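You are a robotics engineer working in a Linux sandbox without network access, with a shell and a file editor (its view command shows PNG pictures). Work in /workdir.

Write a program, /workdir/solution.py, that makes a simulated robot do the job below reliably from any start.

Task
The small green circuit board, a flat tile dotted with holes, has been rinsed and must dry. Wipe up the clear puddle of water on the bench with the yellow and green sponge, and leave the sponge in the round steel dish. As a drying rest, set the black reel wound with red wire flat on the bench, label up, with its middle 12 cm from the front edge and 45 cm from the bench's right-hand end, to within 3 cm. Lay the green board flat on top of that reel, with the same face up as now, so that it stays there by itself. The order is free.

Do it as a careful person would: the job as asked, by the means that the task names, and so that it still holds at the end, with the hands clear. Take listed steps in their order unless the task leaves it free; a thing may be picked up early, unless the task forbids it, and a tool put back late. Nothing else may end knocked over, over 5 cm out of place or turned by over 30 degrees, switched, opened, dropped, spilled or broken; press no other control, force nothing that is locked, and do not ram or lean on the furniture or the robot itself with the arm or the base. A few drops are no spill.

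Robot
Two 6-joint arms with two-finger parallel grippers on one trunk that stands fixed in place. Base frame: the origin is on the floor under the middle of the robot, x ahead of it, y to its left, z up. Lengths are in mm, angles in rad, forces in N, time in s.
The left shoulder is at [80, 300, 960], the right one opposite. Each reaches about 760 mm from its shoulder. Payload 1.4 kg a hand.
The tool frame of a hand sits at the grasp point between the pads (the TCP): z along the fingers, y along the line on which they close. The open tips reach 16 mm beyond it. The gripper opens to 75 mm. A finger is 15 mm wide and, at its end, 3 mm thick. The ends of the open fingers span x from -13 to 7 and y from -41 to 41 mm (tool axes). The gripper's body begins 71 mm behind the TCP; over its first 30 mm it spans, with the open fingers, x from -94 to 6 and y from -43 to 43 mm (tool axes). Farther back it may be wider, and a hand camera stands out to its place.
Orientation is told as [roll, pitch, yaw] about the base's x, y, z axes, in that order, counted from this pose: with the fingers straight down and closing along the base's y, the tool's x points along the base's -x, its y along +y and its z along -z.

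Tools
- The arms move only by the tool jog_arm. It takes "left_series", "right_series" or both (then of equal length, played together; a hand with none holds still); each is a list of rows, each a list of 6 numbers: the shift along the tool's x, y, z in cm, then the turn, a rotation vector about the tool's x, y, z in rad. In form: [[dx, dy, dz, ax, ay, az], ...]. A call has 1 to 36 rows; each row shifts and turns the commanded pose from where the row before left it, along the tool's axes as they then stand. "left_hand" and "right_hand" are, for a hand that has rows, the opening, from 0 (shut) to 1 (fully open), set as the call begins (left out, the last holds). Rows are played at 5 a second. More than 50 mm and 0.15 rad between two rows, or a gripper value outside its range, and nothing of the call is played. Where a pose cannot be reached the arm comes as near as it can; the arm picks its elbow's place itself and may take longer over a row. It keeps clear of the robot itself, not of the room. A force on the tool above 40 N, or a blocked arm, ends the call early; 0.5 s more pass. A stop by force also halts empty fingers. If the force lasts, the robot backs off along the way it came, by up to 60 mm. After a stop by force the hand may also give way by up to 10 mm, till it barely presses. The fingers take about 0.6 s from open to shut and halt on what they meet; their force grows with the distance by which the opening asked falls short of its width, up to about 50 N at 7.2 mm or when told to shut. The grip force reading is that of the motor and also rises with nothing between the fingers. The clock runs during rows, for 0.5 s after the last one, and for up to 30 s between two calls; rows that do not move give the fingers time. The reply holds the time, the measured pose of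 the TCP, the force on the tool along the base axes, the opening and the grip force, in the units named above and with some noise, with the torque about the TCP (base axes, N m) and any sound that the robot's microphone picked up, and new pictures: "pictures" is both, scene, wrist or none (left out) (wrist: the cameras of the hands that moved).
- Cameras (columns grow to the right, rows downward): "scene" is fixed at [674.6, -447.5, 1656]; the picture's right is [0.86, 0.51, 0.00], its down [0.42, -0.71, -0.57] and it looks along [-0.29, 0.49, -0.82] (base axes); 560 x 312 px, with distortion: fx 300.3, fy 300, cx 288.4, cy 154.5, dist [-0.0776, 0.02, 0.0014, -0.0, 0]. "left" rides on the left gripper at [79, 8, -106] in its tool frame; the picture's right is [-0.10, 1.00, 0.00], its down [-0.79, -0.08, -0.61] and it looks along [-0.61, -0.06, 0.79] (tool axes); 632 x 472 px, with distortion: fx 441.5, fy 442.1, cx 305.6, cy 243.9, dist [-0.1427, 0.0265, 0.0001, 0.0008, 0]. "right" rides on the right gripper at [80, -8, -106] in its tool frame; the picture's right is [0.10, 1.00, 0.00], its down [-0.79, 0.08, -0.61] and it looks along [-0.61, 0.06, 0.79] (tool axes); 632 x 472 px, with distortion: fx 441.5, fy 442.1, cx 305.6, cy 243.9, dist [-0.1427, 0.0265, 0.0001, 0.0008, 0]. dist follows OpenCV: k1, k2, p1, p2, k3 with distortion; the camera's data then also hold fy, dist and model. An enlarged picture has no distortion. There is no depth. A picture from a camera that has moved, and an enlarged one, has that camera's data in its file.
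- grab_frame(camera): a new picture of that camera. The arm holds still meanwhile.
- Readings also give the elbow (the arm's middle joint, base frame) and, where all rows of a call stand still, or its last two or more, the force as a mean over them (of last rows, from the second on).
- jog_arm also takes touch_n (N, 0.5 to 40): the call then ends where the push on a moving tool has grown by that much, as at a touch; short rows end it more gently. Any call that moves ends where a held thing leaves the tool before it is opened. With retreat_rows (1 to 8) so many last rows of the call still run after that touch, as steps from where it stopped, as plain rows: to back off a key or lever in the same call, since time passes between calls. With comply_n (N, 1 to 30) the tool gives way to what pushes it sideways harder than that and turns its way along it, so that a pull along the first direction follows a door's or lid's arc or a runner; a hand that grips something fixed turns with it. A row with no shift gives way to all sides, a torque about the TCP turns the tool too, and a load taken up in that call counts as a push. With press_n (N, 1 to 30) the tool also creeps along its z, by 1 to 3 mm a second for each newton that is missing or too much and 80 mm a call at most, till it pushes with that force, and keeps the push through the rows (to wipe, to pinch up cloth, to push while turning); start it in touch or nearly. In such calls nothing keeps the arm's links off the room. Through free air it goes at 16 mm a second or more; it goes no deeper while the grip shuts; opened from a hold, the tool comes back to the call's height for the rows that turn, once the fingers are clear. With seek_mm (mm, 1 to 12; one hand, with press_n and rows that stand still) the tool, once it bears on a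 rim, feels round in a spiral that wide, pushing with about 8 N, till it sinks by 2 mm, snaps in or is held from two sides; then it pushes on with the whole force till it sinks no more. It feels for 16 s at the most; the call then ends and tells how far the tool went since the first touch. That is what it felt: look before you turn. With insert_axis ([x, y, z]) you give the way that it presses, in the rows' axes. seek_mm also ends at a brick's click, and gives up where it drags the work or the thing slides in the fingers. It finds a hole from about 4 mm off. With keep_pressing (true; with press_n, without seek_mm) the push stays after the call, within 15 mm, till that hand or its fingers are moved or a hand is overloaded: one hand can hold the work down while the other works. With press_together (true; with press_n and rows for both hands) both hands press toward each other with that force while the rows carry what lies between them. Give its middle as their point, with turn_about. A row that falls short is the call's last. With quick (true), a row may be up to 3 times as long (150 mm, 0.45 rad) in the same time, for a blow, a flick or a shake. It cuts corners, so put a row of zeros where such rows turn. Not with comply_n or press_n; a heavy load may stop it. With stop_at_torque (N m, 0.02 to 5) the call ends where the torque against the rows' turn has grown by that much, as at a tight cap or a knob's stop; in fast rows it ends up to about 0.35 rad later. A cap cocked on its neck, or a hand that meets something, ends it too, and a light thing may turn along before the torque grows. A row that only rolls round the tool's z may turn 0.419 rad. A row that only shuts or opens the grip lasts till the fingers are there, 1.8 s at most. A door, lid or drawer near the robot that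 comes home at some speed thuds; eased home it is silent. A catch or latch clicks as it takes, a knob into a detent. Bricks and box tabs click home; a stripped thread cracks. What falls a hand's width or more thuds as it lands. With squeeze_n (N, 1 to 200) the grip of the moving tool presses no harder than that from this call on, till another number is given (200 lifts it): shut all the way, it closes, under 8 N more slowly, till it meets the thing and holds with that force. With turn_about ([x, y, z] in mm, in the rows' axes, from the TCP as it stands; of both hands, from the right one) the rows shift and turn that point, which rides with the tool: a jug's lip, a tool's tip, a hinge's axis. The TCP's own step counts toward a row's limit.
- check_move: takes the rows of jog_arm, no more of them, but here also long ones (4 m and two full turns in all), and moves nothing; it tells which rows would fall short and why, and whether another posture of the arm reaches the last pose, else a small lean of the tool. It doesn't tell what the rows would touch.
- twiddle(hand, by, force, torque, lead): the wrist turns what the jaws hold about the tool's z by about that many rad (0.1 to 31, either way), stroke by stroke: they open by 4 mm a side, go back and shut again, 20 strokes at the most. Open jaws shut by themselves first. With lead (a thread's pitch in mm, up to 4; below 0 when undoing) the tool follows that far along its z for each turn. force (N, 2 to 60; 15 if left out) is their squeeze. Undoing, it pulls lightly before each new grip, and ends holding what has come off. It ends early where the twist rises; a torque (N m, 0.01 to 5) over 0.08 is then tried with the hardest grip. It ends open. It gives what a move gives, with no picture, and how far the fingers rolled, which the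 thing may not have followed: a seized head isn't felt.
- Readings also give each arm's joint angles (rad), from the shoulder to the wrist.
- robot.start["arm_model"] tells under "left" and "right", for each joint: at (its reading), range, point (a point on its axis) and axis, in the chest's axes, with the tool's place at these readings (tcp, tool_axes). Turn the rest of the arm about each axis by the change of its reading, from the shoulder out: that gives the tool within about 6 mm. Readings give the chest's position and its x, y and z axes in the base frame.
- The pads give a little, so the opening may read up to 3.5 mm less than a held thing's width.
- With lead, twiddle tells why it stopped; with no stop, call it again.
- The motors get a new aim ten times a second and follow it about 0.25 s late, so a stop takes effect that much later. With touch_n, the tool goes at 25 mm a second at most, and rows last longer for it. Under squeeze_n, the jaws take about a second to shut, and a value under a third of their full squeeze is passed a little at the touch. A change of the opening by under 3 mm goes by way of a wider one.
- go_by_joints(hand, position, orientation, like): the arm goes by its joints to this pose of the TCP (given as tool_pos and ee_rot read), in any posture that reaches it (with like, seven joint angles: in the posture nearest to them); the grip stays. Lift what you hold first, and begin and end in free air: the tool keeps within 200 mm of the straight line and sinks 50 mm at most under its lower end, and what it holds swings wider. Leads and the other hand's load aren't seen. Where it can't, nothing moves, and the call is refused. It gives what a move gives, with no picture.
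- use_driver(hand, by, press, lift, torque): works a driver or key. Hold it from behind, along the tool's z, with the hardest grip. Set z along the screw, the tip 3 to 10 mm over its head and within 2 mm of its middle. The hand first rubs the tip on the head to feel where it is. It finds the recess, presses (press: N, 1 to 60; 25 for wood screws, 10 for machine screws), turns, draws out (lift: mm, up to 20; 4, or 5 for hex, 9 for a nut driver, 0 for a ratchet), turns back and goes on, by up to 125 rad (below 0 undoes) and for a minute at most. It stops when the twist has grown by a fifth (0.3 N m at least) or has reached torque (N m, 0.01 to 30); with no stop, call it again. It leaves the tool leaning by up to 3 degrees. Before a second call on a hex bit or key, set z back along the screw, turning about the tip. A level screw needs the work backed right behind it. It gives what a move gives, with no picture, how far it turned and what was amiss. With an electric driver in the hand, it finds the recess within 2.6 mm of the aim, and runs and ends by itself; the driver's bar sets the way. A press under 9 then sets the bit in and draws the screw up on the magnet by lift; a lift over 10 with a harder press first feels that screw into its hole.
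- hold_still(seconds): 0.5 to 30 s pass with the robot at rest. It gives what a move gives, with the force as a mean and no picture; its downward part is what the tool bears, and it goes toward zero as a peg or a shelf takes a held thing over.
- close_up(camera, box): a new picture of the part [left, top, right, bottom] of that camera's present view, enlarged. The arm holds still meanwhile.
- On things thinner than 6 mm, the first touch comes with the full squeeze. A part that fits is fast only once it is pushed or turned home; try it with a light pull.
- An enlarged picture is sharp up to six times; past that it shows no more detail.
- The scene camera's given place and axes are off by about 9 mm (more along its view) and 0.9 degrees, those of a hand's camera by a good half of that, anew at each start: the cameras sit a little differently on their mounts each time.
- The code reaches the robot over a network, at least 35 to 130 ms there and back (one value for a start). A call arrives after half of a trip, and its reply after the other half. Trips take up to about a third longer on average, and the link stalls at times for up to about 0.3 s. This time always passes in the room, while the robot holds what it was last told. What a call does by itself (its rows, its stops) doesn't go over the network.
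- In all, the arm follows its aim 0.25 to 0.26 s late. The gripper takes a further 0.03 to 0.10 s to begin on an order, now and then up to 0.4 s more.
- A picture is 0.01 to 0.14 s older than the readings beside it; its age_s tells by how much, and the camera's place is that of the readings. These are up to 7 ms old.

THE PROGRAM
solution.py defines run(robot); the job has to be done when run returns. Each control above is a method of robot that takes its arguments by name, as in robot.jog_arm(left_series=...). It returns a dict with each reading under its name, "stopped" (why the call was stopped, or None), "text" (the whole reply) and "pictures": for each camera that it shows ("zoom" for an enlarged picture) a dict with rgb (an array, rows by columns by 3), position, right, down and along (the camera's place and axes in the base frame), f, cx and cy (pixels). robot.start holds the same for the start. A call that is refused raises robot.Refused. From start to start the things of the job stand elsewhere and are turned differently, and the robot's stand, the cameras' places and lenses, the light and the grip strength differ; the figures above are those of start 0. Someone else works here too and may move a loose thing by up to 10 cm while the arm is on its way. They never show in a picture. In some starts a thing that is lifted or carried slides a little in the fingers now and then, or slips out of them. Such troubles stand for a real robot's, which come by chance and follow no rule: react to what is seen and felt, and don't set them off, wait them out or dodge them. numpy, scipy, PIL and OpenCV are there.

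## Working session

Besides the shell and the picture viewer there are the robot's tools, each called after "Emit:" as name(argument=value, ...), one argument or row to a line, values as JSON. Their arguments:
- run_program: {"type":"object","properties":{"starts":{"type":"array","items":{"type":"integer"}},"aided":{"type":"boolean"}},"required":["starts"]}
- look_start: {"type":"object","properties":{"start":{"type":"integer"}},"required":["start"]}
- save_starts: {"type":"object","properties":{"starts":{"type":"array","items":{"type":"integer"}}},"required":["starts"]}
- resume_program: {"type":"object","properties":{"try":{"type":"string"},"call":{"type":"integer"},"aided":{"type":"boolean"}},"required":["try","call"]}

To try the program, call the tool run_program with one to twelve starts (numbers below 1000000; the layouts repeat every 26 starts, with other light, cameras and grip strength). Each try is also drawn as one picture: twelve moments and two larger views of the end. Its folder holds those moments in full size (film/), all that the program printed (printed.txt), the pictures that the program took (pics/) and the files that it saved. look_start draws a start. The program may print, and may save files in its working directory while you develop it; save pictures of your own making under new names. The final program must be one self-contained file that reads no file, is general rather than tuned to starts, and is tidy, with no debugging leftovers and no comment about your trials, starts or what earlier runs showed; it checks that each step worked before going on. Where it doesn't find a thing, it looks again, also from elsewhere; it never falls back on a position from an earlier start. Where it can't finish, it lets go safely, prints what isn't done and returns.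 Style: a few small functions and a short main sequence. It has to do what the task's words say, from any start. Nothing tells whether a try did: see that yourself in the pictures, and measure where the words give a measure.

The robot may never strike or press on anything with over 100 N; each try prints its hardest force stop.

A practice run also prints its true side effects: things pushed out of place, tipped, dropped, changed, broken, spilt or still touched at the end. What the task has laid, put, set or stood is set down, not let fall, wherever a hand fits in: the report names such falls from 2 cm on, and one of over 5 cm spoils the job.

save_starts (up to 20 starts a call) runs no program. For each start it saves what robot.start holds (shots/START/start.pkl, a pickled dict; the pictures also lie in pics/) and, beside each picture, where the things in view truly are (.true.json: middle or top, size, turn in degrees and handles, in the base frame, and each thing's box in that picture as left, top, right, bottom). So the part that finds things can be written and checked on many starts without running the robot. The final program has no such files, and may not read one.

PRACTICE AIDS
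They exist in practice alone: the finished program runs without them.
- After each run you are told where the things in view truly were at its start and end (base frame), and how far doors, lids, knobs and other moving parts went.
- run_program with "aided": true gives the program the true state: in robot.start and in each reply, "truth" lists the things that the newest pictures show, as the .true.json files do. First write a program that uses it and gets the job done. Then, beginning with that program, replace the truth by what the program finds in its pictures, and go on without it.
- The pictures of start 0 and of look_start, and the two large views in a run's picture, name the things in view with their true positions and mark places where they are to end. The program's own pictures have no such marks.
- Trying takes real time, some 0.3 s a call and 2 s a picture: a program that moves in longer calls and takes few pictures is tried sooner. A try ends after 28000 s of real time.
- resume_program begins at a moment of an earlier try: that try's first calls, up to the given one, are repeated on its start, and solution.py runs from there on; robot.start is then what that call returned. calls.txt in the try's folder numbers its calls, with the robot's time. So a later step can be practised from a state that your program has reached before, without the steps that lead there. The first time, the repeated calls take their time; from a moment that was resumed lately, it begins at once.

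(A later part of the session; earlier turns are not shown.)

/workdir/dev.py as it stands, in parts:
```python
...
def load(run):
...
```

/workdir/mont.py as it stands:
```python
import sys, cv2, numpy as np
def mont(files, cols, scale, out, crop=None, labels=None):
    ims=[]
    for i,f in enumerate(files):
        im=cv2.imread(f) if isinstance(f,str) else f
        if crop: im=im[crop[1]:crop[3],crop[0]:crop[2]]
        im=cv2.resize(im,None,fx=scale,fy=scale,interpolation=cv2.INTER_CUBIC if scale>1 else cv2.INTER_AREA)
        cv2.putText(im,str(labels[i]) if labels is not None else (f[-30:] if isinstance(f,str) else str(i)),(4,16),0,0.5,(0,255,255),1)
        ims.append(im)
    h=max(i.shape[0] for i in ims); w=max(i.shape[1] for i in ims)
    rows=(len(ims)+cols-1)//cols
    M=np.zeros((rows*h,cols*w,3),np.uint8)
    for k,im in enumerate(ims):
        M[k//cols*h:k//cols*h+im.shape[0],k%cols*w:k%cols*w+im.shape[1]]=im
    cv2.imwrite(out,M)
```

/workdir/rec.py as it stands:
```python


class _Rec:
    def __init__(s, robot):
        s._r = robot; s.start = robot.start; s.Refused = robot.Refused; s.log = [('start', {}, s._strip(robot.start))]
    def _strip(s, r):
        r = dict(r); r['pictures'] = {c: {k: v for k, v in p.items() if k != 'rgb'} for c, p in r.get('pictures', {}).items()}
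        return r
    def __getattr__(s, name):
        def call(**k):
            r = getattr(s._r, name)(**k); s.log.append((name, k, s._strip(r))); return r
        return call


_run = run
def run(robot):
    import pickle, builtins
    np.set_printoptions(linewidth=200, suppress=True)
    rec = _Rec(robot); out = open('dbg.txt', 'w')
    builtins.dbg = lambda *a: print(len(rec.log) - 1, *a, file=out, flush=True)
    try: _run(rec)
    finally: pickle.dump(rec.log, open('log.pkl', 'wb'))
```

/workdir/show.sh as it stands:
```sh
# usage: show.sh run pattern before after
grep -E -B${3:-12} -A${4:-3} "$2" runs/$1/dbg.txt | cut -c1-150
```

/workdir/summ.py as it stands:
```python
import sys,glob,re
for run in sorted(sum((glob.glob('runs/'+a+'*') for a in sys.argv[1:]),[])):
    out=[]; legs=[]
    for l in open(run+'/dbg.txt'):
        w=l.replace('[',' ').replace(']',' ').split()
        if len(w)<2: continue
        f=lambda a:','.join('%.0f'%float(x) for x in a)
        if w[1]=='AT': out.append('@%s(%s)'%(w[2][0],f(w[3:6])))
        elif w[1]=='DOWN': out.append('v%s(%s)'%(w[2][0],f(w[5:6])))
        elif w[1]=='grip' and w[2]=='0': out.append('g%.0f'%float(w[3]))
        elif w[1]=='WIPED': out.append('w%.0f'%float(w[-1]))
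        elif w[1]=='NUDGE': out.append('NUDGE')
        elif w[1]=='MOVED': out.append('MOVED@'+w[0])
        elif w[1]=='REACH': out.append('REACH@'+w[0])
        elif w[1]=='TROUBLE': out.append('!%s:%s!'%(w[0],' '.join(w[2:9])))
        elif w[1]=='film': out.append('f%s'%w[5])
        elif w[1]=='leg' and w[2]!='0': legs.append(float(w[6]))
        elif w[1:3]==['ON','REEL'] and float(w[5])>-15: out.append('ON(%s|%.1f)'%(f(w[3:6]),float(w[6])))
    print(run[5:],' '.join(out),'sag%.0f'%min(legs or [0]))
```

Emit:
run_program(
  starts=[60,53,64,65,66,67,68,69],
)

```text
start 60: the program ran to its end; ended at 286 s after 175 calls; force stops 1, the hardest at 40 N; side effects: none; picture: runs/012_start60/film.png
truly, at the start (base frame, mm): sponge middle [510.0, -30.0, 876.0]; steel parts dish middle [540.0, -239.0, 881.0], turned -109.0 degrees; red wire reel middle [530.0, 210.0, 875.0], turned -90.0 degrees; lab bench top top [500.0, 350.0, 860.0], turned -90.0 degrees; green practice board middle [570.0, 90.0, 864.0], turned -90.0 degrees; rechargeable aa cell middle [650.0, 200.0, 867.0], turned 8.0 degrees; rechargeable aa cell middle [665.0, 235.0, 867.0], turned -18.0 degrees; rechargeable aa cell middle [645.0, 145.0, 867.0], turned 40.0 degrees; rechargeable aa cell middle [700.0, 160.0, 867.0], turned -65.0 degrees; cross screwdriver middle [650.0, 0.0, 875.0], turned -85.0 degrees; scale tare button middle [777.0, 110.0, 888.0], slid to -0.0 (shut 0.0, open 2.0); marker pen middle [715.0, 0.0, 869.0], turned -76.0 degrees; safety goggles middle [830.0, -100.0, 897.0], turned -90.0 degrees
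truly, at the end (base frame, mm): sponge middle [539.0, -241.0, 890.0]; steel parts dish middle [540.0, -239.0, 881.0], turned -109.0 degrees; red wire reel middle [471.0, 24.0, 875.0], turned -109.0 degrees; lab bench top top [500.0, 350.0, 860.0], turned -90.0 degrees; green practice board middle [471.0, 21.0, 887.0], turned -123.0 degrees; rechargeable aa cell middle [650.0, 200.0, 867.0], turned 8.0 degrees; rechargeable aa cell middle [665.0, 235.0, 867.0], turned -18.0 degrees; rechargeable aa cell middle [645.0, 145.0, 867.0], turned 40.0 degrees
truly, parts that move: scale tare button slides from 0 (shut) to 2 (open) mm: -0 at the start, -0 to -0 on the way, -0 at the end; scale power button slides from 0 (shut) to 2 (open) mm: -0 at the start, -0 to -0 on the way, -0 at the end; cell test button slides from 0 (shut) to 2 (open) mm: -0 at the start, -0 to -0 on the way, -0 at the end; tester spring contact slides from 0 (shut) to 5 (open) mm: -0 at the start, -0 to -0 on the way, -0 at the end; charger spring contact slides from 0 (shut) to 5 (open) mm: -0 at the start, -0 to -0 on the way, -0 at the end
Trouble: stopped in row 4 (right hand): the force on the tool passed its limit at 40 N (the readings are from after the stop); the commanded pose is now the measured one

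start 53: the program ran to its end; ended at 280 s after 178 calls; force stops 0; side effects: none; picture: runs/012_start53/film.png
truly, at the start (base frame, mm): sponge middle [495.0, -25.0, 876.0]; steel parts dish middle [581.0, -211.0, 881.0], turned -88.0 degrees; red wire reel middle [530.0, 210.0, 875.0], turned -90.0 degrees; lab bench top top [500.0, 350.0, 860.0], turned -90.0 degrees; green practice board middle [570.0, 90.0, 864.0], turned -90.0 degrees; rechargeable aa cell middle [650.0, 200.0, 867.0], turned 8.0 degrees; rechargeable aa cell middle [665.0, 235.0, 867.0], turned -18.0 degrees; rechargeable aa cell middle [645.0, 145.0, 867.0], turned 40.0 degrees; rechargeable aa cell middle [700.0, 160.0, 867.0], turned -65.0 degrees; pliers middle [663.0, 578.0, 868.0], turned -80.0 degrees; cross screwdriver middle [650.0, 0.0, 875.0], turned -85.0 degrees; scale power button middle [777.0, 170.0, 888.0], slid to -0.0 (shut 0.0, open 2.0); scale tare button middle [777.0, 110.0, 888.0], slid to -0.0 (shut 0.0, open 2.0); marker pen middle [715.0, 0.0, 869.0], turned -76.0 degrees; safety goggles middle [830.0, -100.0, 897.0], turned -90.0 degrees
truly, at the end (base frame, mm): sponge middle [582.0, -213.0, 890.0]; steel parts dish middle [581.0, -211.0, 881.0], turned -88.0 degrees; red wire reel middle [471.0, 29.0, 875.0], turned -113.0 degrees; green practice board middle [472.0, 27.0, 887.0], turned -123.0 degrees; rechargeable aa cell middle [650.0, 200.0, 867.0], turned 8.0 degrees; rechargeable aa cell middle [665.0, 235.0, 867.0], turned -18.0 degrees; rechargeable aa cell middle [645.0, 145.0, 867.0], turned 40.0 degrees
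truly, parts that move: scale power button slides from 0 (shut) to 2 (open) mm: -0 at the start, -0 to -0 on the way, -0 at the end; scale tare button slides from 0 (shut) to 2 (open) mm: -0 at the start, -0 to -0 on the way, -0 at the end; cell test button slides from 0 (shut) to 2 (open) mm: -0 at the start, -0 to -0 on the way, -0 at the end; tester spring contact slides from 0 (shut) to 5 (open) mm: -0 at the start, -0 to -0 on the way, -0 at the end; charger spring contact slides from 0 (shut) to 5 (open) mm: -0 at the start, -0 to -0 on the way, -0 at the end

start 64: the program ran to its end; ended at 249 s after 161 calls; force stops 0; side effects: none; picture: runs/012_start64/film.png
truly, at the start (base frame, mm): sponge middle [518.0, -84.0, 876.0]; steel parts dish middle [406.0, -290.0, 881.0], turned -84.0 degrees; red wire reel middle [530.0, 160.0, 875.0], turned -90.0 degrees; lab bench top top [500.0, 300.0, 860.0], turned -90.0 degrees; green practice board middle [570.0, 40.0, 864.0], turned -90.0 degrees; 680 ohm resistor strip middle [650.0, 380.0, 861.0], turned -73.0 degrees; cell tester middle [680.0, 280.0, 880.0], turned -90.0 degrees; rechargeable aa cell middle [665.0, 185.0, 867.0], turned -18.0 degrees; rechargeable aa cell middle [650.0, 150.0, 867.0], turned 8.0 degrees; cross screwdriver middle [650.0, -50.0, 875.0], turned -85.0 degrees; rechargeable aa cell middle [645.0, 95.0, 867.0], turned 40.0 degrees; marker pen middle [715.0, -50.0, 869.0], turned -76.0 degrees; safety goggles middle [830.0, -150.0, 897.0], turned -90.0 degrees; insulating tape middle [730.0, 390.0, 869.0], turned -90.0 degrees; pliers middle [663.0, 528.0, 868.0], turned -80.0 degrees; rechargeable aa cell middle [700.0, 110.0, 867.0], turned -65.0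 degrees
truly, at the end (base frame, mm): sponge middle [407.0, -291.0, 890.0]; steel parts dish middle [406.0, -290.0, 881.0], turned -84.0 degrees; red wire reel middle [471.0, -20.0, 875.0], turned -111.0 degrees; lab bench top top [500.0, 300.0, 860.0], turned -90.0 degrees; green practice board middle [473.0, -25.0, 887.0], turned -127.0 degrees; 680 ohm resistor strip middle [650.0, 380.0, 861.0], turned -73.0 degrees; cell tester middle [680.0, 280.0, 880.0], turned -90.0 degrees; rechargeable aa cell middle [650.0, 150.0, 867.0], turned 8.0 degrees; rechargeable aa cell middle [665.0, 185.0, 867.0], turned -18.0 degrees
truly, parts that move: cell test button slides from 0 (shut) to 2 (open) mm: -0 at the start, -0 to -0 on the way, -0 at the end; scale power button slides from 0 (shut) to 2 (open) mm: -0 at the start, -0 to -0 on the way, -0 at the end; scale tare button slides from 0 (shut) to 2 (open) mm: -0 at the start, -0 to -0 on the way, -0 at the end; tester spring contact slides from 0 (shut) to 5 (open) mm: -0 at the start, -0 to -0 on the way, -0 at the end

start 65: the program ran to its end; ended at 335 s after 218 calls; force stops 0; side effects: none; picture: runs/012_start65/film.png
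truly, at the start (base frame, mm): sponge middle [553.0, -37.0, 876.0]; steel parts dish middle [487.0, -239.0, 881.0], turned 87.0 degrees; red wire reel middle [530.0, 210.0, 875.0], turned -90.0 degrees; lab bench top top [500.0, 350.0, 860.0], turned -90.0 degrees; green practice board middle [570.0, 90.0, 864.0], turned -90.0 degrees; rechargeable aa cell middle [650.0, 200.0, 867.0], turned 8.0 degrees; rechargeable aa cell middle [665.0, 235.0, 867.0], turned -18.0 degrees; cell tester middle [680.0, 330.0, 880.0], turned -90.0 degrees; 680 ohm resistor strip middle [650.0, 430.0, 861.0], turned -73.0 degrees; rechargeable aa cell middle [645.0, 145.0, 867.0], turned 40.0 degrees; rechargeable aa cell middle [700.0, 160.0, 867.0], turned -65.0 degrees; insulating tape middle [730.0, 440.0, 869.0], turned -90.0 degrees; cross screwdriver middle [650.0, 0.0, 875.0], turned -85.0 degrees; pliers middle [663.0, 578.0, 868.0], turned -80.0 degrees; marker pen middle [715.0, 0.0, 869.0], turned -76.0 degrees
truly, at the end (base frame, mm): sponge middle [487.0, -242.0, 890.0]; steel parts dish middle [487.0, -239.0, 881.0], turned 87.0 degrees; red wire reel middle [467.0, 41.0, 875.0], turned -97.0 degrees; lab bench top top [500.0, 350.0, 860.0], turned -90.0 degrees; green practice board middle [466.0, 39.0, 887.0], turned -123.0 degrees; 680 ohm resistor strip middle [650.0, 430.0, 861.0], turned -73.0 degrees; rechargeable aa cell middle [650.0, 200.0, 867.0], turned 8.0 degrees; rechargeable aa cell middle [665.0, 235.0, 867.0], turned -18.0 degrees; cell tester middle [680.0, 330.0, 880.0], turned -90.0 degrees; rechargeable aa cell middle [645.0, 145.0, 867.0], turned 40.0 degrees
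truly, parts that move: scale tare button slides from 0 (shut) to 2 (open) mm: -0 at the start, -0 to -0 on the way, -0 at the end; scale power button slides from 0 (shut) to 2 (open) mm: -0 at the start, -0 to -0 on the way, -0 at the end; cell test button slides from 0 (shut) to 2 (open) mm: -0 at the start, -0 to -0 on the way, -0 at the end; tester spring contact slides from 0 (shut) to 5 (open) mm: -0 at the start, -0 to -0 on the way, -0 at the end
Trouble: stopped in row 5 (left hand): the held thing left the tool; the commanded pose is now the measured one
Trouble: stopped in row 4 (left hand): the held thing left the tool; the commanded pose is now the measured one

start 66: the program ran to its end; ended at 265 s after 173 calls; force stops 0; side effects: none; picture: runs/012_start66/film.png
truly, at the start (base frame, mm): sponge middle [560.0, -70.0, 876.0]; steel parts dish middle [460.0, -247.0, 881.0], turned -47.0 degrees; red wire reel middle [530.0, 210.0, 875.0], turned -90.0 degrees; lab bench top top [500.0, 350.0, 860.0], turned -90.0 degrees; green practice board middle [570.0, 90.0, 864.0], turned -90.0 degrees; rechargeable aa cell middle [650.0, 200.0, 867.0], turned 8.0 degrees; rechargeable aa cell middle [665.0, 235.0, 867.0], turned -18.0 degrees; 680 ohm resistor strip middle [650.0, 430.0, 861.0], turned -73.0 degrees; cell tester middle [680.0, 330.0, 880.0], turned -90.0 degrees; rechargeable aa cell middle [645.0, 145.0, 867.0], turned 40.0 degrees; rechargeable aa cell middle [700.0, 160.0, 867.0], turned -65.0 degrees; insulating tape middle [730.0, 440.0, 869.0], turned -90.0 degrees; pliers middle [663.0, 578.0, 868.0], turned -80.0 degrees; cross screwdriver middle [650.0, 0.0, 875.0], turned -85.0 degrees; scale power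 button middle [777.0, 170.0, 888.0], slid to -0.0 (shut 0.0, open 2.0); scale tare button middle [777.0, 110.0, 888.0], slid to -0.0 (shut 0.0, open 2.0)
truly, at the end (base frame, mm): sponge middle [462.0, -244.0, 890.0]; steel parts dish middle [460.0, -247.0, 881.0], turned -47.0 degrees; red wire reel middle [475.0, 26.0, 875.0], turned -108.0 degrees; lab bench top top [500.0, 350.0, 860.0], turned -90.0 degrees; green practice board middle [477.0, 24.0, 887.0], turned -123.0 degrees; 680 ohm resistor strip middle [650.0, 430.0, 861.0], turned -73.0 degrees; rechargeable aa cell middle [650.0, 200.0, 867.0], turned 8.0 degrees; rechargeable aa cell middle [665.0, 235.0, 867.0], turned -18.0 degrees; cell tester middle [680.0, 330.0, 880.0], turned -90.0 degrees; rechargeable aa cell middle [645.0, 145.0, 867.0], turned 40.0 degrees
truly, parts that move: scale power button slides from 0 (shut) to 2 (open) mm: -0 at the start, -0 to -0 on the way, -0 at the end; scale tare button slides from 0 (shut) to 2 (open) mm: -0 at the start, -0 to -0 on the way, -0 at the end; tester spring contact slides from 0 (shut) to 5 (open) mm: -0 at the start, -0 to -0 on the way, -0 at the end; cell test button slides from 0 (shut) to 2 (open) mm: -0 at the start, -0 to -0 on the way, -0 at the end

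start 67: the program ran to its end; ended at 257 s after 166 calls; force stops 0; side effects: none; picture: runs/012_start67/film.png
truly, at the start (base frame, mm): sponge middle [466.0, -5.0, 876.0]; steel parts dish middle [444.0, -181.0, 881.0], turned 94.0 degrees; red wire reel middle [530.0, 260.0, 875.0], turned -90.0 degrees; lab bench top top [500.0, 400.0, 860.0], turned -90.0 degrees; green practice board middle [570.0, 140.0, 864.0], turned -90.0 degrees; rechargeable aa cell middle [650.0, 250.0, 867.0], turned 8.0 degrees; rechargeable aa cell middle [665.0, 285.0, 867.0], turned -18.0 degrees; rechargeable aa cell middle [645.0, 195.0, 867.0], turned 40.0 degrees; cell test button middle [680.0, 358.0, 891.0], slid to -0.0 (shut 0.0, open 2.0); cell tester middle [680.0, 380.0, 880.0], turned -90.0 degrees; 680 ohm resistor strip middle [650.0, 480.0, 861.0], turned -73.0 degrees; rechargeable aa cell middle [700.0, 210.0, 867.0], turned -65.0 degrees; cross screwdriver middle [650.0, 50.0, 875.0], turned -85.0 degrees; insulating tape middle [730.0, 490.0, 869.0], turned -90.0 degrees; scale power button middle [777.0, 220.0, 888.0], slid to -0.0 (shut 0.0, open 2.0); scale tare button middle [777.0, 160.0, 888.0], slid to -0.0 (shut 0.0, open 2.0)
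truly, at the end (base frame, mm): sponge middle [445.0, -182.0, 890.0]; steel parts dish middle [444.0, -181.0, 881.0], turned 94.0 degrees; red wire reel middle [467.0, 77.0, 875.0], turned -114.0 degrees; lab bench top top [500.0, 400.0, 860.0], turned -90.0 degrees; green practice board middle [467.0, 74.0, 887.0], turned -118.0 degrees; rechargeable aa cell middle [650.0, 250.0, 867.0], turned 8.0 degrees; rechargeable aa cell middle [645.0, 195.0, 867.0], turned 40.0 degrees; rechargeable aa cell middle [665.0, 285.0, 867.0], turned -18.0 degrees; cell test button middle [680.0, 358.0, 891.0], slid to -0.0 (shut 0.0, open 2.0); cell tester middle [680.0, 380.0, 880.0], turned -90.0 degrees; 680 ohm resistor strip middle [650.0, 480.0, 861.0], turned -73.0 degrees
truly, parts that move: cell test button slides from 0 (shut) to 2 (open) mm: -0 at the start, -0 to -0 on the way, -0 at the end; scale power button slides from 0 (shut) to 2 (open) mm: -0 at the start, -0 to -0 on the way, -0 at the end; scale tare button slides from 0 (shut) to 2 (open) mm: -0 at the start, -0 to -0 on the way, -0 at the end; tester spring contact slides from 0 (shut) to 5 (open) mm: -0 at the start, -0 to -0 on the way, -0 at the end

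start 68: the program ran to its end; ended at 246 s after 161 calls; force stops 0; side effects: none; picture: runs/012_start68/film.png
truly, at the start (base frame, mm): sponge middle [467.0, 19.0, 876.0]; steel parts dish middle [474.0, -187.0, 881.0], turned -150.0 degrees; red wire reel middle [530.0, 210.0, 875.0], turned -90.0 degrees; lab bench top top [500.0, 350.0, 860.0], turned -90.0 degrees; green practice board middle [570.0, 90.0, 864.0], turned -90.0 degrees; rechargeable aa cell middle [650.0, 200.0, 867.0], turned 8.0 degrees; rechargeable aa cell middle [665.0, 235.0, 867.0], turned -18.0 degrees; 680 ohm resistor strip middle [650.0, 430.0, 861.0], turned -73.0 degrees; cell tester middle [680.0, 330.0, 880.0], turned -90.0 degrees; rechargeable aa cell middle [645.0, 145.0, 867.0], turned 40.0 degrees; rechargeable aa cell middle [700.0, 160.0, 867.0], turned -65.0 degrees; insulating tape middle [730.0, 440.0, 869.0], turned -90.0 degrees; pliers middle [663.0, 578.0, 868.0], turned -80.0 degrees; cross screwdriver middle [650.0, 0.0, 875.0], turned -85.0 degrees; scale power button middle [777.0, 170.0, 888.0], slid to -0.0 (shut 0.0, open 2.0); scale tare button middle [777.0, 110.0, 888.0], slid to -0.0 (shut 0.0, open 2.0)
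truly, at the end (base frame, mm): sponge middle [477.0, -185.0, 890.0]; steel parts dish middle [474.0, -187.0, 881.0], turned -150.0 degrees; red wire reel middle [468.0, 29.0, 875.0], turned -113.0 degrees; lab bench top top [500.0, 350.0, 860.0], turned -90.0 degrees; green practice board middle [470.0, 26.0, 887.0], turned -123.0 degrees; 680 ohm resistor strip middle [650.0, 430.0, 861.0], turned -73.0 degrees; rechargeable aa cell middle [650.0, 200.0, 867.0], turned 8.0 degrees; rechargeable aa cell middle [665.0, 235.0, 867.0], turned -18.0 degrees; cell tester middle [680.0, 330.0, 880.0], turned -90.0 degrees; rechargeable aa cell middle [645.0, 145.0, 867.0], turned 40.0 degrees
truly, parts that move: scale power button slides from 0 (shut) to 2 (open) mm: -0 at the start, -0 to -0 on the way, -0 at the end; scale tare button slides from 0 (shut) to 2 (open) mm: -0 at the start, -0 to -0 on the way, -0 at the end; cell test button slides from 0 (shut) to 2 (open) mm: -0 at the start, -0 to -0 on the way, -0 at the end; tester spring contact slides from 0 (shut) to 5 (open) mm: -0 at the start, -0 to -0 on the way, -0 at the end

start 69: the program ran to its end; ended at 239 s after 157 calls; force stops 0; side effects: none; picture: runs/012_start69/film.png
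truly, at the start (base frame, mm): sponge middle [489.0, -23.0, 876.0]; steel parts dish middle [390.0, -176.0, 881.0], turned 70.0 degrees; red wire reel middle [480.0, 210.0, 875.0], turned -90.0 degrees; lab bench top top [450.0, 350.0, 860.0], turned -90.0 degrees; green practice board middle [520.0, 90.0, 864.0], turned -90.0 degrees; rechargeable aa cell middle [600.0, 200.0, 867.0], turned 8.0 degrees; rechargeable aa cell middle [615.0, 235.0, 867.0], turned -18.0 degrees; cell tester middle [630.0, 330.0, 880.0], turned -90.0 degrees; 680 ohm resistor strip middle [600.0, 430.0, 861.0], turned -73.0 degrees; rechargeable aa cell middle [595.0, 145.0, 867.0], turned 40.0 degrees; rechargeable aa cell middle [650.0, 160.0, 867.0], turned -65.0 degrees; insulating tape middle [680.0, 440.0, 869.0], turned -90.0 degrees; cross screwdriver middle [600.0, 0.0, 875.0], turned -85.0 degrees; pliers middle [613.0, 578.0, 868.0], turned -80.0 degrees; scale power button middle [727.0, 170.0, 888.0], slid to -0.0 (shut 0.0, open 2.0); scale tare button middle [727.0, 110.0, 888.0], slid to -0.0 (shut 0.0, open 2.0)
truly, at the end (base frame, mm): sponge middle [394.0, -174.0, 890.0]; steel parts dish middle [390.0, -176.0, 881.0], turned 70.0 degrees; red wire reel middle [422.0, 32.0, 875.0], turned -112.0 degrees; lab bench top top [450.0, 350.0, 860.0], turned -90.0 degrees; green practice board middle [424.0, 30.0, 887.0], turned -126.0 degrees; 680 ohm resistor strip middle [600.0, 430.0, 861.0], turned -73.0 degrees; rechargeable aa cell middle [600.0, 200.0, 867.0], turned 8.0 degrees; cell tester middle [630.0, 330.0, 880.0], turned -90.0 degrees; rechargeable aa cell middle [615.0, 235.0, 867.0], turned -18.0 degrees; rechargeable aa cell middle [595.0, 145.0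, 867.0], turned 40.0 degrees; rechargeable aa cell middle [650.0, 160.0, 867.0], turned -65.0 degrees; pliers middle [613.0, 578.0, 868.0], turned -80.0 degrees; insulating tape middle [680.0, 440.0, 869.0], turned -90.0 degrees
truly, parts that move: scale power button slides from 0 (shut) to 2 (open) mm: -0 at the start, -0 to -0 on the way, -0 at the end; scale tare button slides from 0 (shut) to 2 (open) mm: -0 at the start, -0 to -0 on the way, -0 at the end; tester spring contact slides from 0 (shut) to 5 (open) mm: -0 at the start, -0 to -0 on the way, -0 at the end; cell test button slides from 0 (shut) to 2 (open) mm: -0 at the start, -0 to -0 on the way, -0 at the end; charger spring contact slides from 0 (shut) to 5 (open) mm: -0 at the start, -0 to -0 on the way, -0 at the end
```

```bash
cd /workdir && python summ.py 012; sh show.sh 012_start60 TROUBLE 6 3 | sed 's/  */ /g' | cut -c1-110; echo; sh show.sh 012_start65 TROUBLE 9 0 | sed 's/  */ /g' | cut -c1-110; python - <<'E'
from dev import *
L=load('012_start60')
for i,(n,k,r) in enumerate(L):
    if r.get('stopped'):
        for j in (i-2,i-1,i):
            n,k,r=L[j]; print(j,n,{a:(np.shape(b) if isinstance(b,list) else b) for a,b in k.items()}, r.get('right_tool_pos'), r.get('right_force'), r.get('right_joint angles'))
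E
```

```text
012_start53 @s(0,1,1) g51 w48 w48 f0. vs(2) @r(0,-0,2) g54 vr(2) @b(2,-1,4) @b(-2,0,1) g69 vb(1) ON(0,-2,-1|6.1) sag-12
012_start60 NUDGE !39:stopped in row 4 (right hand): the! @s(1,1,4) g51 w48 w48 f-0.001 vs(1) @r(-0,0,2) g54 vr(4) @b(1,-1,1) g69 vb(0) ON(-2,-2,-1|6.0) sag-15
012_start64 @s(0,-0,-1) g49 w44 w44 f0.002 vs(1) @r(0,0,1) g53 vr(2) @b(1,1,-0) g69 vb(2) ON(0,-4,-1|5.8) sag-8
012_start65 @s(-0,0,2) g49 w49 w49 f0. vs(2) @r(-0,0,1) g54 !112:stopped in row 5 (left hand): the! @r(1,0,1) g54 !140:stopped in row 4 (left hand): the! @r(-1,-1,2) g55 vr(2) @b(0,0,1) g69 vb(-1) ON(-1,-1,-1|5.9) sag-8
012_start66 NUDGE @s(-0,0,1) g52 w45 w45 f-0.005 vs(2) @r(0,-0,1) g54 vr(4) @b(-0,0,1) g69 vb(0) ON(0,-1,-1|5.8) sag-11
012_start67 @s(1,1,1) g52 w43 w43 f-0.001 vs(1) @r(-1,-0,2) g54 vr(3) @b(1,1,0) g69 vb(0) ON(-0,-4,0|5.6) sag-6
012_start68 @s(-0,-0,1) g50 w46 w46 f-0.003 vs(2) @r(1,-0,3) g53 vr(5) @b(1,-0,1) g69 vb(-0) ON(1,-2,-1|5.7) sag-10
012_start69 @s(-0,-0,0) g54 w44 w44 f-0.001 vs(-0) @r(-1,-0,1) g54 vr(3) @b(1,-0,1) g69 vb(1) ON(0,-2,-1|5.8) sag-4
31 grip 42 43.2 0.1
32 settle [-1.7 0.5 -3.9] [-0.4 0.5 0. ] [-2.6 0.2 -0.8]
33 settle [0.7 2.3 0. ] [ 0.2 -0.2 0.1] [11.5 7.9 3. ]
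34 settle [-0.7 -0.3 6.1] [ 0.2 -0.2 -0.2] [8.3 5.7 3.6]
35 settle [-0.1 -0.1 4.4] [ 0.3 -0.3 -0. ] [2.5 0.9 2.8]
38 grip 75.0 75.0 0.0
39 TROUBLE stopped in row 4 (right hand): the force on the tool passed its limit at 40 N (the readings are fro
42 sponge right share 1.00 strain 112.5 vis 90 rms 0.16 [492.022 -40.444 859.538 -0.002 -0.003 0.004 -0.111]
42 spot sponge None
44 sponge right share 1.00 strain 7.9 vis 90 rms 0.13 [518.357 -30.477 859.874 3.136 -0. -0. -0.034]

104 settle [ 0.6 -0.1 3.1] [-0.2 -0.7 0.1] [-7.3 1.2 0.2]
105 settle [-0. 0.4 0.9] [-0.1 0.2 0.1] [-5.2 0.4 -0.2]
105 AT reel [-0.09280019 0.377627 0.88134865] [-5.2 0.4 -0.2]
106 grip 0 53.6 12.1
107 leg 0 24 [-2.3 0.4 -6.4]
108 settle [-1.2 1.2 -4.9] [0.2 0.6 0.2] [-9.8 2.2 -4. ]
109 settle [ 1.1 0. -0.4] [ 0. -0.2 0. ] [ 7.5 -0.9 1.6]
110 leg 1 24 [ 0.8 0.4 -5.1]
111 leg 2 24 [0.9 1.9 0.9]
112 TROUBLE stopped in row 5 (left hand): the held thing left the tool; the commanded pose is now the measured
--
132 settle [-0.4 0.3 4.6] [-0.2 -0.3 0. ] [-4.5 2.1 -0.4]
133 settle [ 0.8 -0.4 1.9] [-0.2 -0.4 0. ] [-0.8 0.7 0.7]
134 settle [ 1. -0.1 1. ] [-0.1 -0. 0. ] [-4.7 2.2 0.5]
134 AT reel [0.98960428 0.28961179 0.99648116] [-4.7 2.2 0.5]
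135 grip 0 53.6 12.8
136 leg 0 24 [-2.8 1.5 -7.7]
137 settle [-0.7 1. -4.1] [0.3 0.5 0.1] [-6. 1.8 -2.4]
138 settle [ 1.6 -0.2 -1.7] [-0. -0.2 0.2] [-1.4 0. -1.2]
139 leg 1 24 [-1.3 2.5 -0.7]
140 TROUBLE stopped in row 4 (left hand): the held thing left the tool; the commanded pose is now the measured
37 jog_arm {'right_series': (4, 6)} [514.4, -12.3, 951.4] [-11.3, -5.9, -3.1] [0.541, 0.955, 0.0, 0.553, 1.21, 1.407, -0.353]
38 jog_arm {'right_series': (7, 6), 'squeeze_n': 15, 'right_hand': 1.0} [512.4, -13.1, 941.8] [-4.2, -2.7, -1.8] [0.541, 0.979, 0.0, 0.539, 1.227, 1.401, -0.356]
39 jog_arm {'right_series': (5, 6)} [511.8, -14.3, 924.7] [0.3, 0.3, -5.7] [0.541, 1.023, 0.0, 0.52, 1.241, 1.401, -0.358]
```

```bash
cd /workdir && python - <<'E'
from dev import *
L=load('012_start65')
for j in list(range(106,114))+list(range(135,142)):
    n,k,r=L[j]; print(j,n,r.get('left_gripper_width'),r.get('left_grip_force'),r.get('left_tool_pos'),[l for l in r['text'].split('\n') if 'sound' in l or 'thud' in l])
E
cat t8.py; grep "REEL OFF" runs/012_start65/dbg.txt
```

```text
106 jog_arm 53.6 12.1 [535.6, 210.1, 876.0] []
107 jog_arm 53.6 12.5 [533.6, 210.5, 893.7] []
108 jog_arm 53.6 12.7 [534.7, 211.2, 895.1] []
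109 jog_arm 53.6 12.7 [537.1, 210.1, 899.3] []
110 jog_arm 53.6 12.6 [520.4, 169.2, 894.8] []
111 jog_arm 53.6 12.0 [504.5, 129.3, 900.6] []
112 jog_arm 44.5 0.1 [489.6, 94.4, 902.4] []
113 jog_arm 28.6 0.1 [489.4, 95.4, 899.8] []
135 jog_arm 53.6 12.8 [498.7, 110.1, 876.0] []
136 jog_arm 53.6 12.7 [496.2, 111.5, 891.8] []
137 jog_arm 53.6 12.4 [498.4, 110.9, 895.1] []
138 jog_arm 53.6 12.4 [500.8, 109.7, 897.2] []
139 jog_arm 53.8 13.1 [483.9, 78.9, 898.4] []
140 jog_arm 39.8 0.1 [474.2, 40.8, 911.0] []
141 jog_arm 24.4 0.4 [474.9, 40.4, 900.3] []
from dev import *
import time,json
from top import truth
M=src('p1.py','p2.py','p3.py','p4.py'); D=M.DEG
for s in range(26):
    st=pickle.load(open(f'shots/{s}/start.pkl','rb'))
    R=type('R',(),{'start':st}); cell=M.Cell(R); T=truth(s)
    b=T['green practice board']['centre']; fx,ry=b[0]-220,b[1]-510
    c=np.array(T['sponge']['corners'])[:,:2]; e=[c[1]-c[0],c[2]-c[1]]; e.sort(key=lambda v:-np.linalg.norm(v))
    cell.belief.expect('sponge',[*T['sponge']['centre'][:2],860,np.arctan2(e[0][1],e[0][0])]); cell.belief.expect('board',[*b[:2],860,np.pi/2]); cell.belief.expect('reel',[fx+180,ry+630,860,0])
    cell.dish=np.r_[T['steel parts dish']['centre'][:2],860.,0]; cell.seen={'sponge','board','reel','dish'}; cell.corner=np.array([fx,ry,860,0])
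    goals=[cell.dish,np.array([fx+80,ry+540,860])]; t=time.time(); o=[]
    f=lambda p:p and (p[0].side[0],round(p[1]/D),round(p[2]/D))
    for k in range(4):
        p=M.plan_grip(cell,'sponge',cell.belief['sponge'],goals)
        if p: break
        n=M.plan_nudge(cell,'sponge',goals)
        if not n: o.append('STUCK'); break
        o.append((n[0].side[0],((n[3]-cell.belief['sponge'])*[1,1,1,1/D]).round().tolist(),round(np.arccos(-n[1][1][2,2])/D))); cell.belief.expect('sponge',n[3])
    o.append(f(p)); 
    if p: o.append([round(np.arccos(-M.goal_pose(p[0],'sponge',g,p[2])[1][2,2])/D) for g in goals])
    cell.belief.expect('sponge',cell.dish); g=M.reel_goal(cell)
    o.append(f(M.plan_grip(cell,'reel',cell.belief['reel'],[g]))); cell.belief.expect('reel',g)
    o.append(f(M.plan_grip(cell,'board',cell.belief['board'],[M.board_goal(cell)])))
    print(s,*o,round(time.time()-t,1))
91 REEL OFF [ 77.35468266 172.00414423   0.04940245   0.00000223]
121 REEL OFF [32.81628045 65.93887312  0.00810613 -0.45904073]
149 REEL OFF [22.83250962 26.7344467   0.00922133 -0.00000245]
178 REEL OFF [ 5.58280793  0.27259931 -0.00496226 -0.57401633]
215 REEL OFF [ 1.10774732  7.61063188 -0.04113322 -0.57402516]
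```

```bash
cd /workdir && ls && wc -l p1.py p2.py p3.py p4.py rec.py && cat mk.sh && cat p1.py
```

```text
an1.py
an2.py
an3.py
an4.py
an5.py
base.py
cal.pkl
dev.py
e1.py
ed.py
exp1.py
exp2.py
feas.py
kin.py
mk.sh
mont.py
o1
o2
p1.py
p2.py
p3.py
p4.py
pics
rec.py
runs
series.pkl
shots
show.sh
solution.py
start0
summ.py
t1.py
t2.py
t3.py
t4.py
t5.py
t6.py
t7.py
t8.py
t9.py
tips.py
top.py
v
  269 p1.py
  233 p2.py
  271 p3.py
  400 p4.py
   22 rec.py
 1195 total
cd /workdir; cat p1.py p2.py p3.py p4.py rec.py > solution.py; python -c "import solution"
"""Wipe up the puddle, leave the sponge in the dish, set the reel in its place and lay the board on it.

Lengths are in mm and angles in rad. A pose is a pair (position, axes) in the base frame.
The arms and cameras are not quite where they are read, so every outline that is fitted in a
picture updates one Gaussian belief about those errors and about the places of the things.
"""
import itertools
import math
from collections import namedtuple
from contextlib import suppress

import cv2
import numpy as np
from scipy.ndimage import gaussian_filter1d, map_coordinates

BENCH_Z = 860.0
UP = np.array([0.0, 0.0, 1.0])
DEG = np.pi / 180
OPEN = 75.0
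TIP = np.array([4.5, 39.3, 15.0])


# ---------------------------------------------------------------- geometry

def turn(vector):
    """The rotation matrix of a rotation vector."""
    x, y, z = map(float, vector)
    angle = math.hypot(x, y, z) + 1e-12
    x, y, z, cos, sin = x / angle, y / angle, z / angle, math.cos(angle), math.sin(angle)
    rest = 1 - cos
    return np.array([[cos + x * x * rest, x * y * rest - z * sin, x * z * rest + y * sin],
                     [x * y * rest + z * sin, cos + y * y * rest, y * z * rest - x * sin],
                     [x * z * rest - y * sin, y * z * rest + x * sin, cos + z * z * rest]])


def unit(vector):
    return vector / np.linalg.norm(vector)


def turn_vector(axes):
    return cv2.Rodrigues(axes)[0].ravel()


def tool_axes(yaw, lean, roll=0.0):
    """Fingers that point down, leaning by `lean` toward the heading `yaw`."""
    return turn(UP * yaw) @ turn([0, -lean, 0]) @ turn([roll, 0, 0]) @ np.diag([-1.0, 1.0, -1.0])


def ring(radius, z, count=36):
    angle = np.linspace(0, 2 * np.pi, count, endpoint=False)
    return np.c_[radius * np.cos(angle), radius * np.sin(angle), np.full(count, z)]


def slab(length, width, corner, low, high):
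    """Points round a box with rounded upright edges."""
    points = np.vstack([ring(corner, z, 16) @ turn(UP * np.pi / 16) for z in (low, high)])
    return points + np.sign(points) * [length / 2 - corner, width / 2 - corner, 0]


def placed(points, place):
    """A thing's own points in the base frame; place is x, y, z, yaw, two tilts and a size error."""
    axes = turn([place[4], place[5], 0]) @ turn(UP * place[3])
    return points * (1 + place[6]) @ axes.T + place[:3]


SIZE = {"sponge": (96, 66, 32), "board": (70, 50, 6.6), "reel": (56, 56, 27), "dish": (150, 150, 42)}
# The part of each thing whose outline is fitted, from the middle of its foot.
OUTLINE = {"sponge": slab(96, 66, 8, 26, 32),
           "board": slab(70, 50, 0.1, 5, 6.6),
           "reel": np.vstack([ring(27.9, z) for z in (0, 27)])}


# ---------------------------------------------------------------- belief

class Belief:
    """Mean and covariance of the cameras' and arms' errors and of the things' places."""

    ARM = np.r_[np.array([0.5, 0.5, 0.5, 3, 3, 3]) * DEG, 6, 6, 6, 5, 5, 7, np.full(3, 0.4 * DEG)]
    UNKNOWN = np.full(4, 1e3)
    SPREAD = {"left": ARM, "right": ARM, "sponge": UNKNOWN, "board": UNKNOWN, "reel": UNKNOWN, "seen": np.ones(7)}

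    def __init__(self):
        spread = np.concatenate(list(self.SPREAD.values()))
        ends = np.cumsum([len(part) for part in self.SPREAD.values()])
        self.at = dict(zip(self.SPREAD, np.split(np.arange(len(spread)), ends[:-1])))
        self.mean, self.cov = np.zeros(len(spread)), np.diag(spread ** 2)

    def __getitem__(self, name):
        return self.mean[self.at[name]]

    def restarted(self, name, value, spread):
        """Mean and covariance with one part known anew and apart from the rest."""
        mean, cov, at = self.mean.copy(), self.cov.copy(), self.at[name]
        cov[at, :] = cov[:, at] = 0
        mean[at], cov[at, at] = value, np.square(spread)
        return mean, cov

    def expect(self, name, place):
        """A thing has been moved, to about this place."""
        self.mean, self.cov = self.restarted(name, place, self.UNKNOWN)

    def drift(self, side, travel):
        """An arm's errors change a little with its posture."""
        at = self.at[side][:9]
        self.cov[at, at] += min(travel, 2) * (self.ARM[:9] * 0.08) ** 2

    def merge(self, name):
        """Take the thing just seen as `name`; if it has not moved, that ties the two views together."""
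        old, new = self.at[name], self.at["seen"][:4]
        self.mean[old[3]] += np.round((self.mean[new[3]] - self.mean[old[3]]) / np.pi) * np.pi
        rows = np.zeros((4, len(self.mean)))
        rows[range(4), new], rows[range(4), old] = 1, -1
        rows = rows[:2] if name == "reel" else rows[[0, 1, 3]]
        noise = np.diag(np.square([1.5, 1.5, 0.5 * DEG][:len(rows)]))
        gap, spread = rows @ self.mean, rows @ self.cov @ rows.T + noise
        if gap @ np.linalg.solve(spread, gap) < 14:
            gain = self.cov @ rows.T @ np.linalg.inv(spread)
            self.mean, self.cov = self.mean - gain @ gap, self.cov - gain @ rows @ self.cov
        self.mean[old] = self.mean[new]
        self.cov[old, :] = self.cov[new, :]
        self.cov[:, old] = self.cov[:, new]


def kalman_step(prior, cov, now, free, misfit, noise):
    """One round of an iterated Kalman update; misfit(mean) hangs on the entries `free` only."""
    error = misfit(now)
    slope = np.zeros((len(error), len(now)))
    for i in free:
        slope[:, i] = (misfit(now + 1e-5 * (np.arange(len(now)) == i)) - error) / 1e-5
    gain = np.linalg.solve(slope @ cov @ slope.T + np.diag(noise ** 2), slope @ cov).T
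    cov = cov - gain @ slope @ cov
    return prior - gain @ (error + slope @ (prior - now)), (cov + cov.T) / 2


# ---------------------------------------------------------------- arm model

class Chain:
    """An arm's six joints, as robot.start tells them."""

    def __init__(self, start, side):
        model, chest = start["arm_model"][side], np.array(start["chest position"])
        self.used = [i for i, (low, high) in enumerate(model["range"]) if high > low]
        self.start, self.range, self.points, self.axes = (
            np.array(model[key])[self.used] for key in ("at", "range", "point", "axis"))
        self.range[2, 0] = 0.25  # keeps the elbow bent
        self.points = self.points + chest
        self.tcp, self.tool = model["tcp"] + chest, turn(turn_vector(np.array(model["tool_axes"]).T))

    def forward(self, joints, with_jacobian=False):
        """The tool's pose at these joint angles."""
        axes, shift, pivots, spins = np.eye(3), np.zeros(3), [], []
        for point, axis, angle in zip(self.points, self.axes, joints - self.start):
            pivots.append(axes @ point + shift)
            spins.append(axes @ axis)
            axes = axes @ turn(axis * angle)
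            shift = pivots[-1] - axes @ point
        pose = axes @ self.tcp + shift, axes @ self.tool
        if with_jacobian:
            return *pose, np.hstack([np.cross(spins, pose[0] - pivots), spins]).T
        return pose

    def offset(self, errors):
        """The tool's shift that is not due to the joints' errors."""
        return errors[6:9] + self.tcp - self.forward(self.start + errors[:6])[0]

    def true_pose(self, pose, joints, errors):
        read, true = self.forward(joints), self.forward(joints + errors[:6])
        return pose[0] + true[0] - read[0] + self.offset(errors), true[1] @ read[1].T @ pose[1]

    def inverse(self, pose, joints, errors, margin=0.02):
        """Joint readings that bring the true tool nearest to the pose, and how far it falls short."""
        target, weight = pose[0] - self.offset(errors), np.repeat([1.0, 100.0], 3)
        for _ in range(25):
            tcp, axes, jacobian = self.forward(joints + errors[:6], True)
            gap = np.r_[target - tcp, turn_vector(pose[1] @ axes.T)] * weight
            if np.linalg.norm(gap) < 0.05:
                break
            jacobian = jacobian * weight[:, None]
            for _ in range(2):
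                step = jacobian.T @ np.linalg.solve(jacobian @ jacobian.T + 60 * np.eye(6), gap)
                step *= min(1, 0.4 / (np.abs(step).max() + 1e-9))
                moved = np.clip(joints + step, self.range[:, 0] + margin, self.range[:, 1] - margin)
                jacobian = jacobian * (np.abs(moved - joints) > 1e-9)
            joints = np.clip(joints + step, self.range[:, 0] + margin, self.range[:, 1] - margin)
        return joints, np.linalg.norm(gap)


def read_pose(reply, side):
    roll, pitch, yaw = reply[side + "_ee_rot"]
    return np.array(reply[side + "_tool_pos"]), tool_axes(yaw, -pitch, roll)


# ---------------------------------------------------------------- pictures

class View:
    """A hand camera's picture that knows, by the belief, where it was truly taken from."""

    def __init__(self, picture, side, reply, belief, chain):
        self.side, self.belief, self.chain = side, belief, chain
        self.rgb = picture["rgb"].astype(np.float32)
        self.size = np.array(self.rgb.shape[1::-1])
        self.focal, self.middle = np.array([picture["f"], picture["fy"]]), np.array([picture["cx"], picture["cy"]])
        self.bend = picture["dist"][:2]
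        axes = np.transpose([picture["right"], picture["down"], picture["along"]])
        self.given = np.array(picture["position"]), turn(turn_vector(axes))
        self.read, self.opening = read_pose(reply, side), reply[side + "_gripper_width"]
        self.joints = np.array(reply[side + "_joint angles"])[chain.used]
        self.known = None, None
        self.mask_hand()

    def tool(self, mean=None):
        mean = self.belief.mean if mean is None else mean
        return self.chain.true_pose(self.read, self.joints, mean[self.belief.at[self.side]])

    def pose(self, mean=None):
        """The camera's true pose; the last six of an arm's errors are those of the camera's mount."""
        errors = (self.belief.mean if mean is None else mean)[self.belief.at[self.side]]
        if not np.array_equal(errors, self.known[0]):
            tcp, tool = self.tool(mean)
            change = tool @ self.read[1].T
            position, axes = tcp + change @ (self.given[0] - self.read[0]), change @ self.given[1]
            self.known = errors, (position + axes @ errors[-6:-3], axes @ turn(errors[-3:]))
        return self.known[1]

    def project(self, points, mean=None):
        position, axes = self.pose(mean)
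        local = (np.asarray(points) - position) @ axes
        flat = local[..., :2] / np.maximum(local[..., 2:], 1.0)
        square = np.minimum((flat ** 2).sum(-1, keepdims=True), 1.6)
        return flat * (1 + self.bend[0] * square + self.bend[1] * square ** 2) * self.focal + self.middle

    def scale(self, point):
        """Pixels per mm at a point."""
        return self.focal[0] / np.linalg.norm(point - self.pose()[0])

    def covered_by(self, points):
        mask = np.zeros(self.rgb.shape[:2], np.uint8)
        return cv2.fillConvexPoly(mask, cv2.convexHull(self.project(points).astype(np.int32)), 1) > 0

    def hide(self, points):
        """Leave out what lies behind these points."""
        self.clear &= ~self.covered_by(points)

    def mask_hand(self):
        self.clear = np.ones(self.rgb.shape[:2], bool)
        tcp, axes = self.tool()
        for part in [(FINGER + [0, self.opening / 2, 0]) * [1, side, 1] for side in (1, -1)] + [PALM]:
            self.hide(part @ axes.T + tcp)

    def sees(self, pixels):
        inside = ((pixels >= 2) & (pixels < self.size - 3)).all(-1)
        at = np.where(inside[..., None], pixels, 0).round().astype(int)
        return inside & self.clear[at[..., 1], at[..., 0]]

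    def colours(self, points, blur):
        """The colours at a grid of points, blurred by so many mm, and which of them are seen."""
        pixels = self.project(points).astype(np.float32)
        smooth = cv2.GaussianBlur(self.rgb, (0, 0), max(0.5, blur * self.scale(points.mean((0, 1)))))
        return cv2.remap(smooth, pixels[..., 0], pixels[..., 1], cv2.INTER_LINEAR), self.sees(pixels)

    def from_above(self, low, high, z, step=2.0):
        """The level plane z between two corners: its points, their colours, and which are seen."""
        x, y = np.meshgrid(*(np.arange(a, b, step) for a, b in zip(low, high)), indexing="ij")
        points = np.dstack([x, y, np.full_like(x, z)])
        return points, *self.colours(points, 0.3 * step)


FINGER = np.array([[6, -1, 18], [6, 4.5, 18], [-14, -1, 16], [-75, -1, -71], [7, 30, -62], [7, 11, -8], [7, -1, -62]])
PALM = np.array([[x, y, -71] for x in (-100, 10) for y in (-70, 70)] + [[10, y, -90] for y in (-70, 70)])
```

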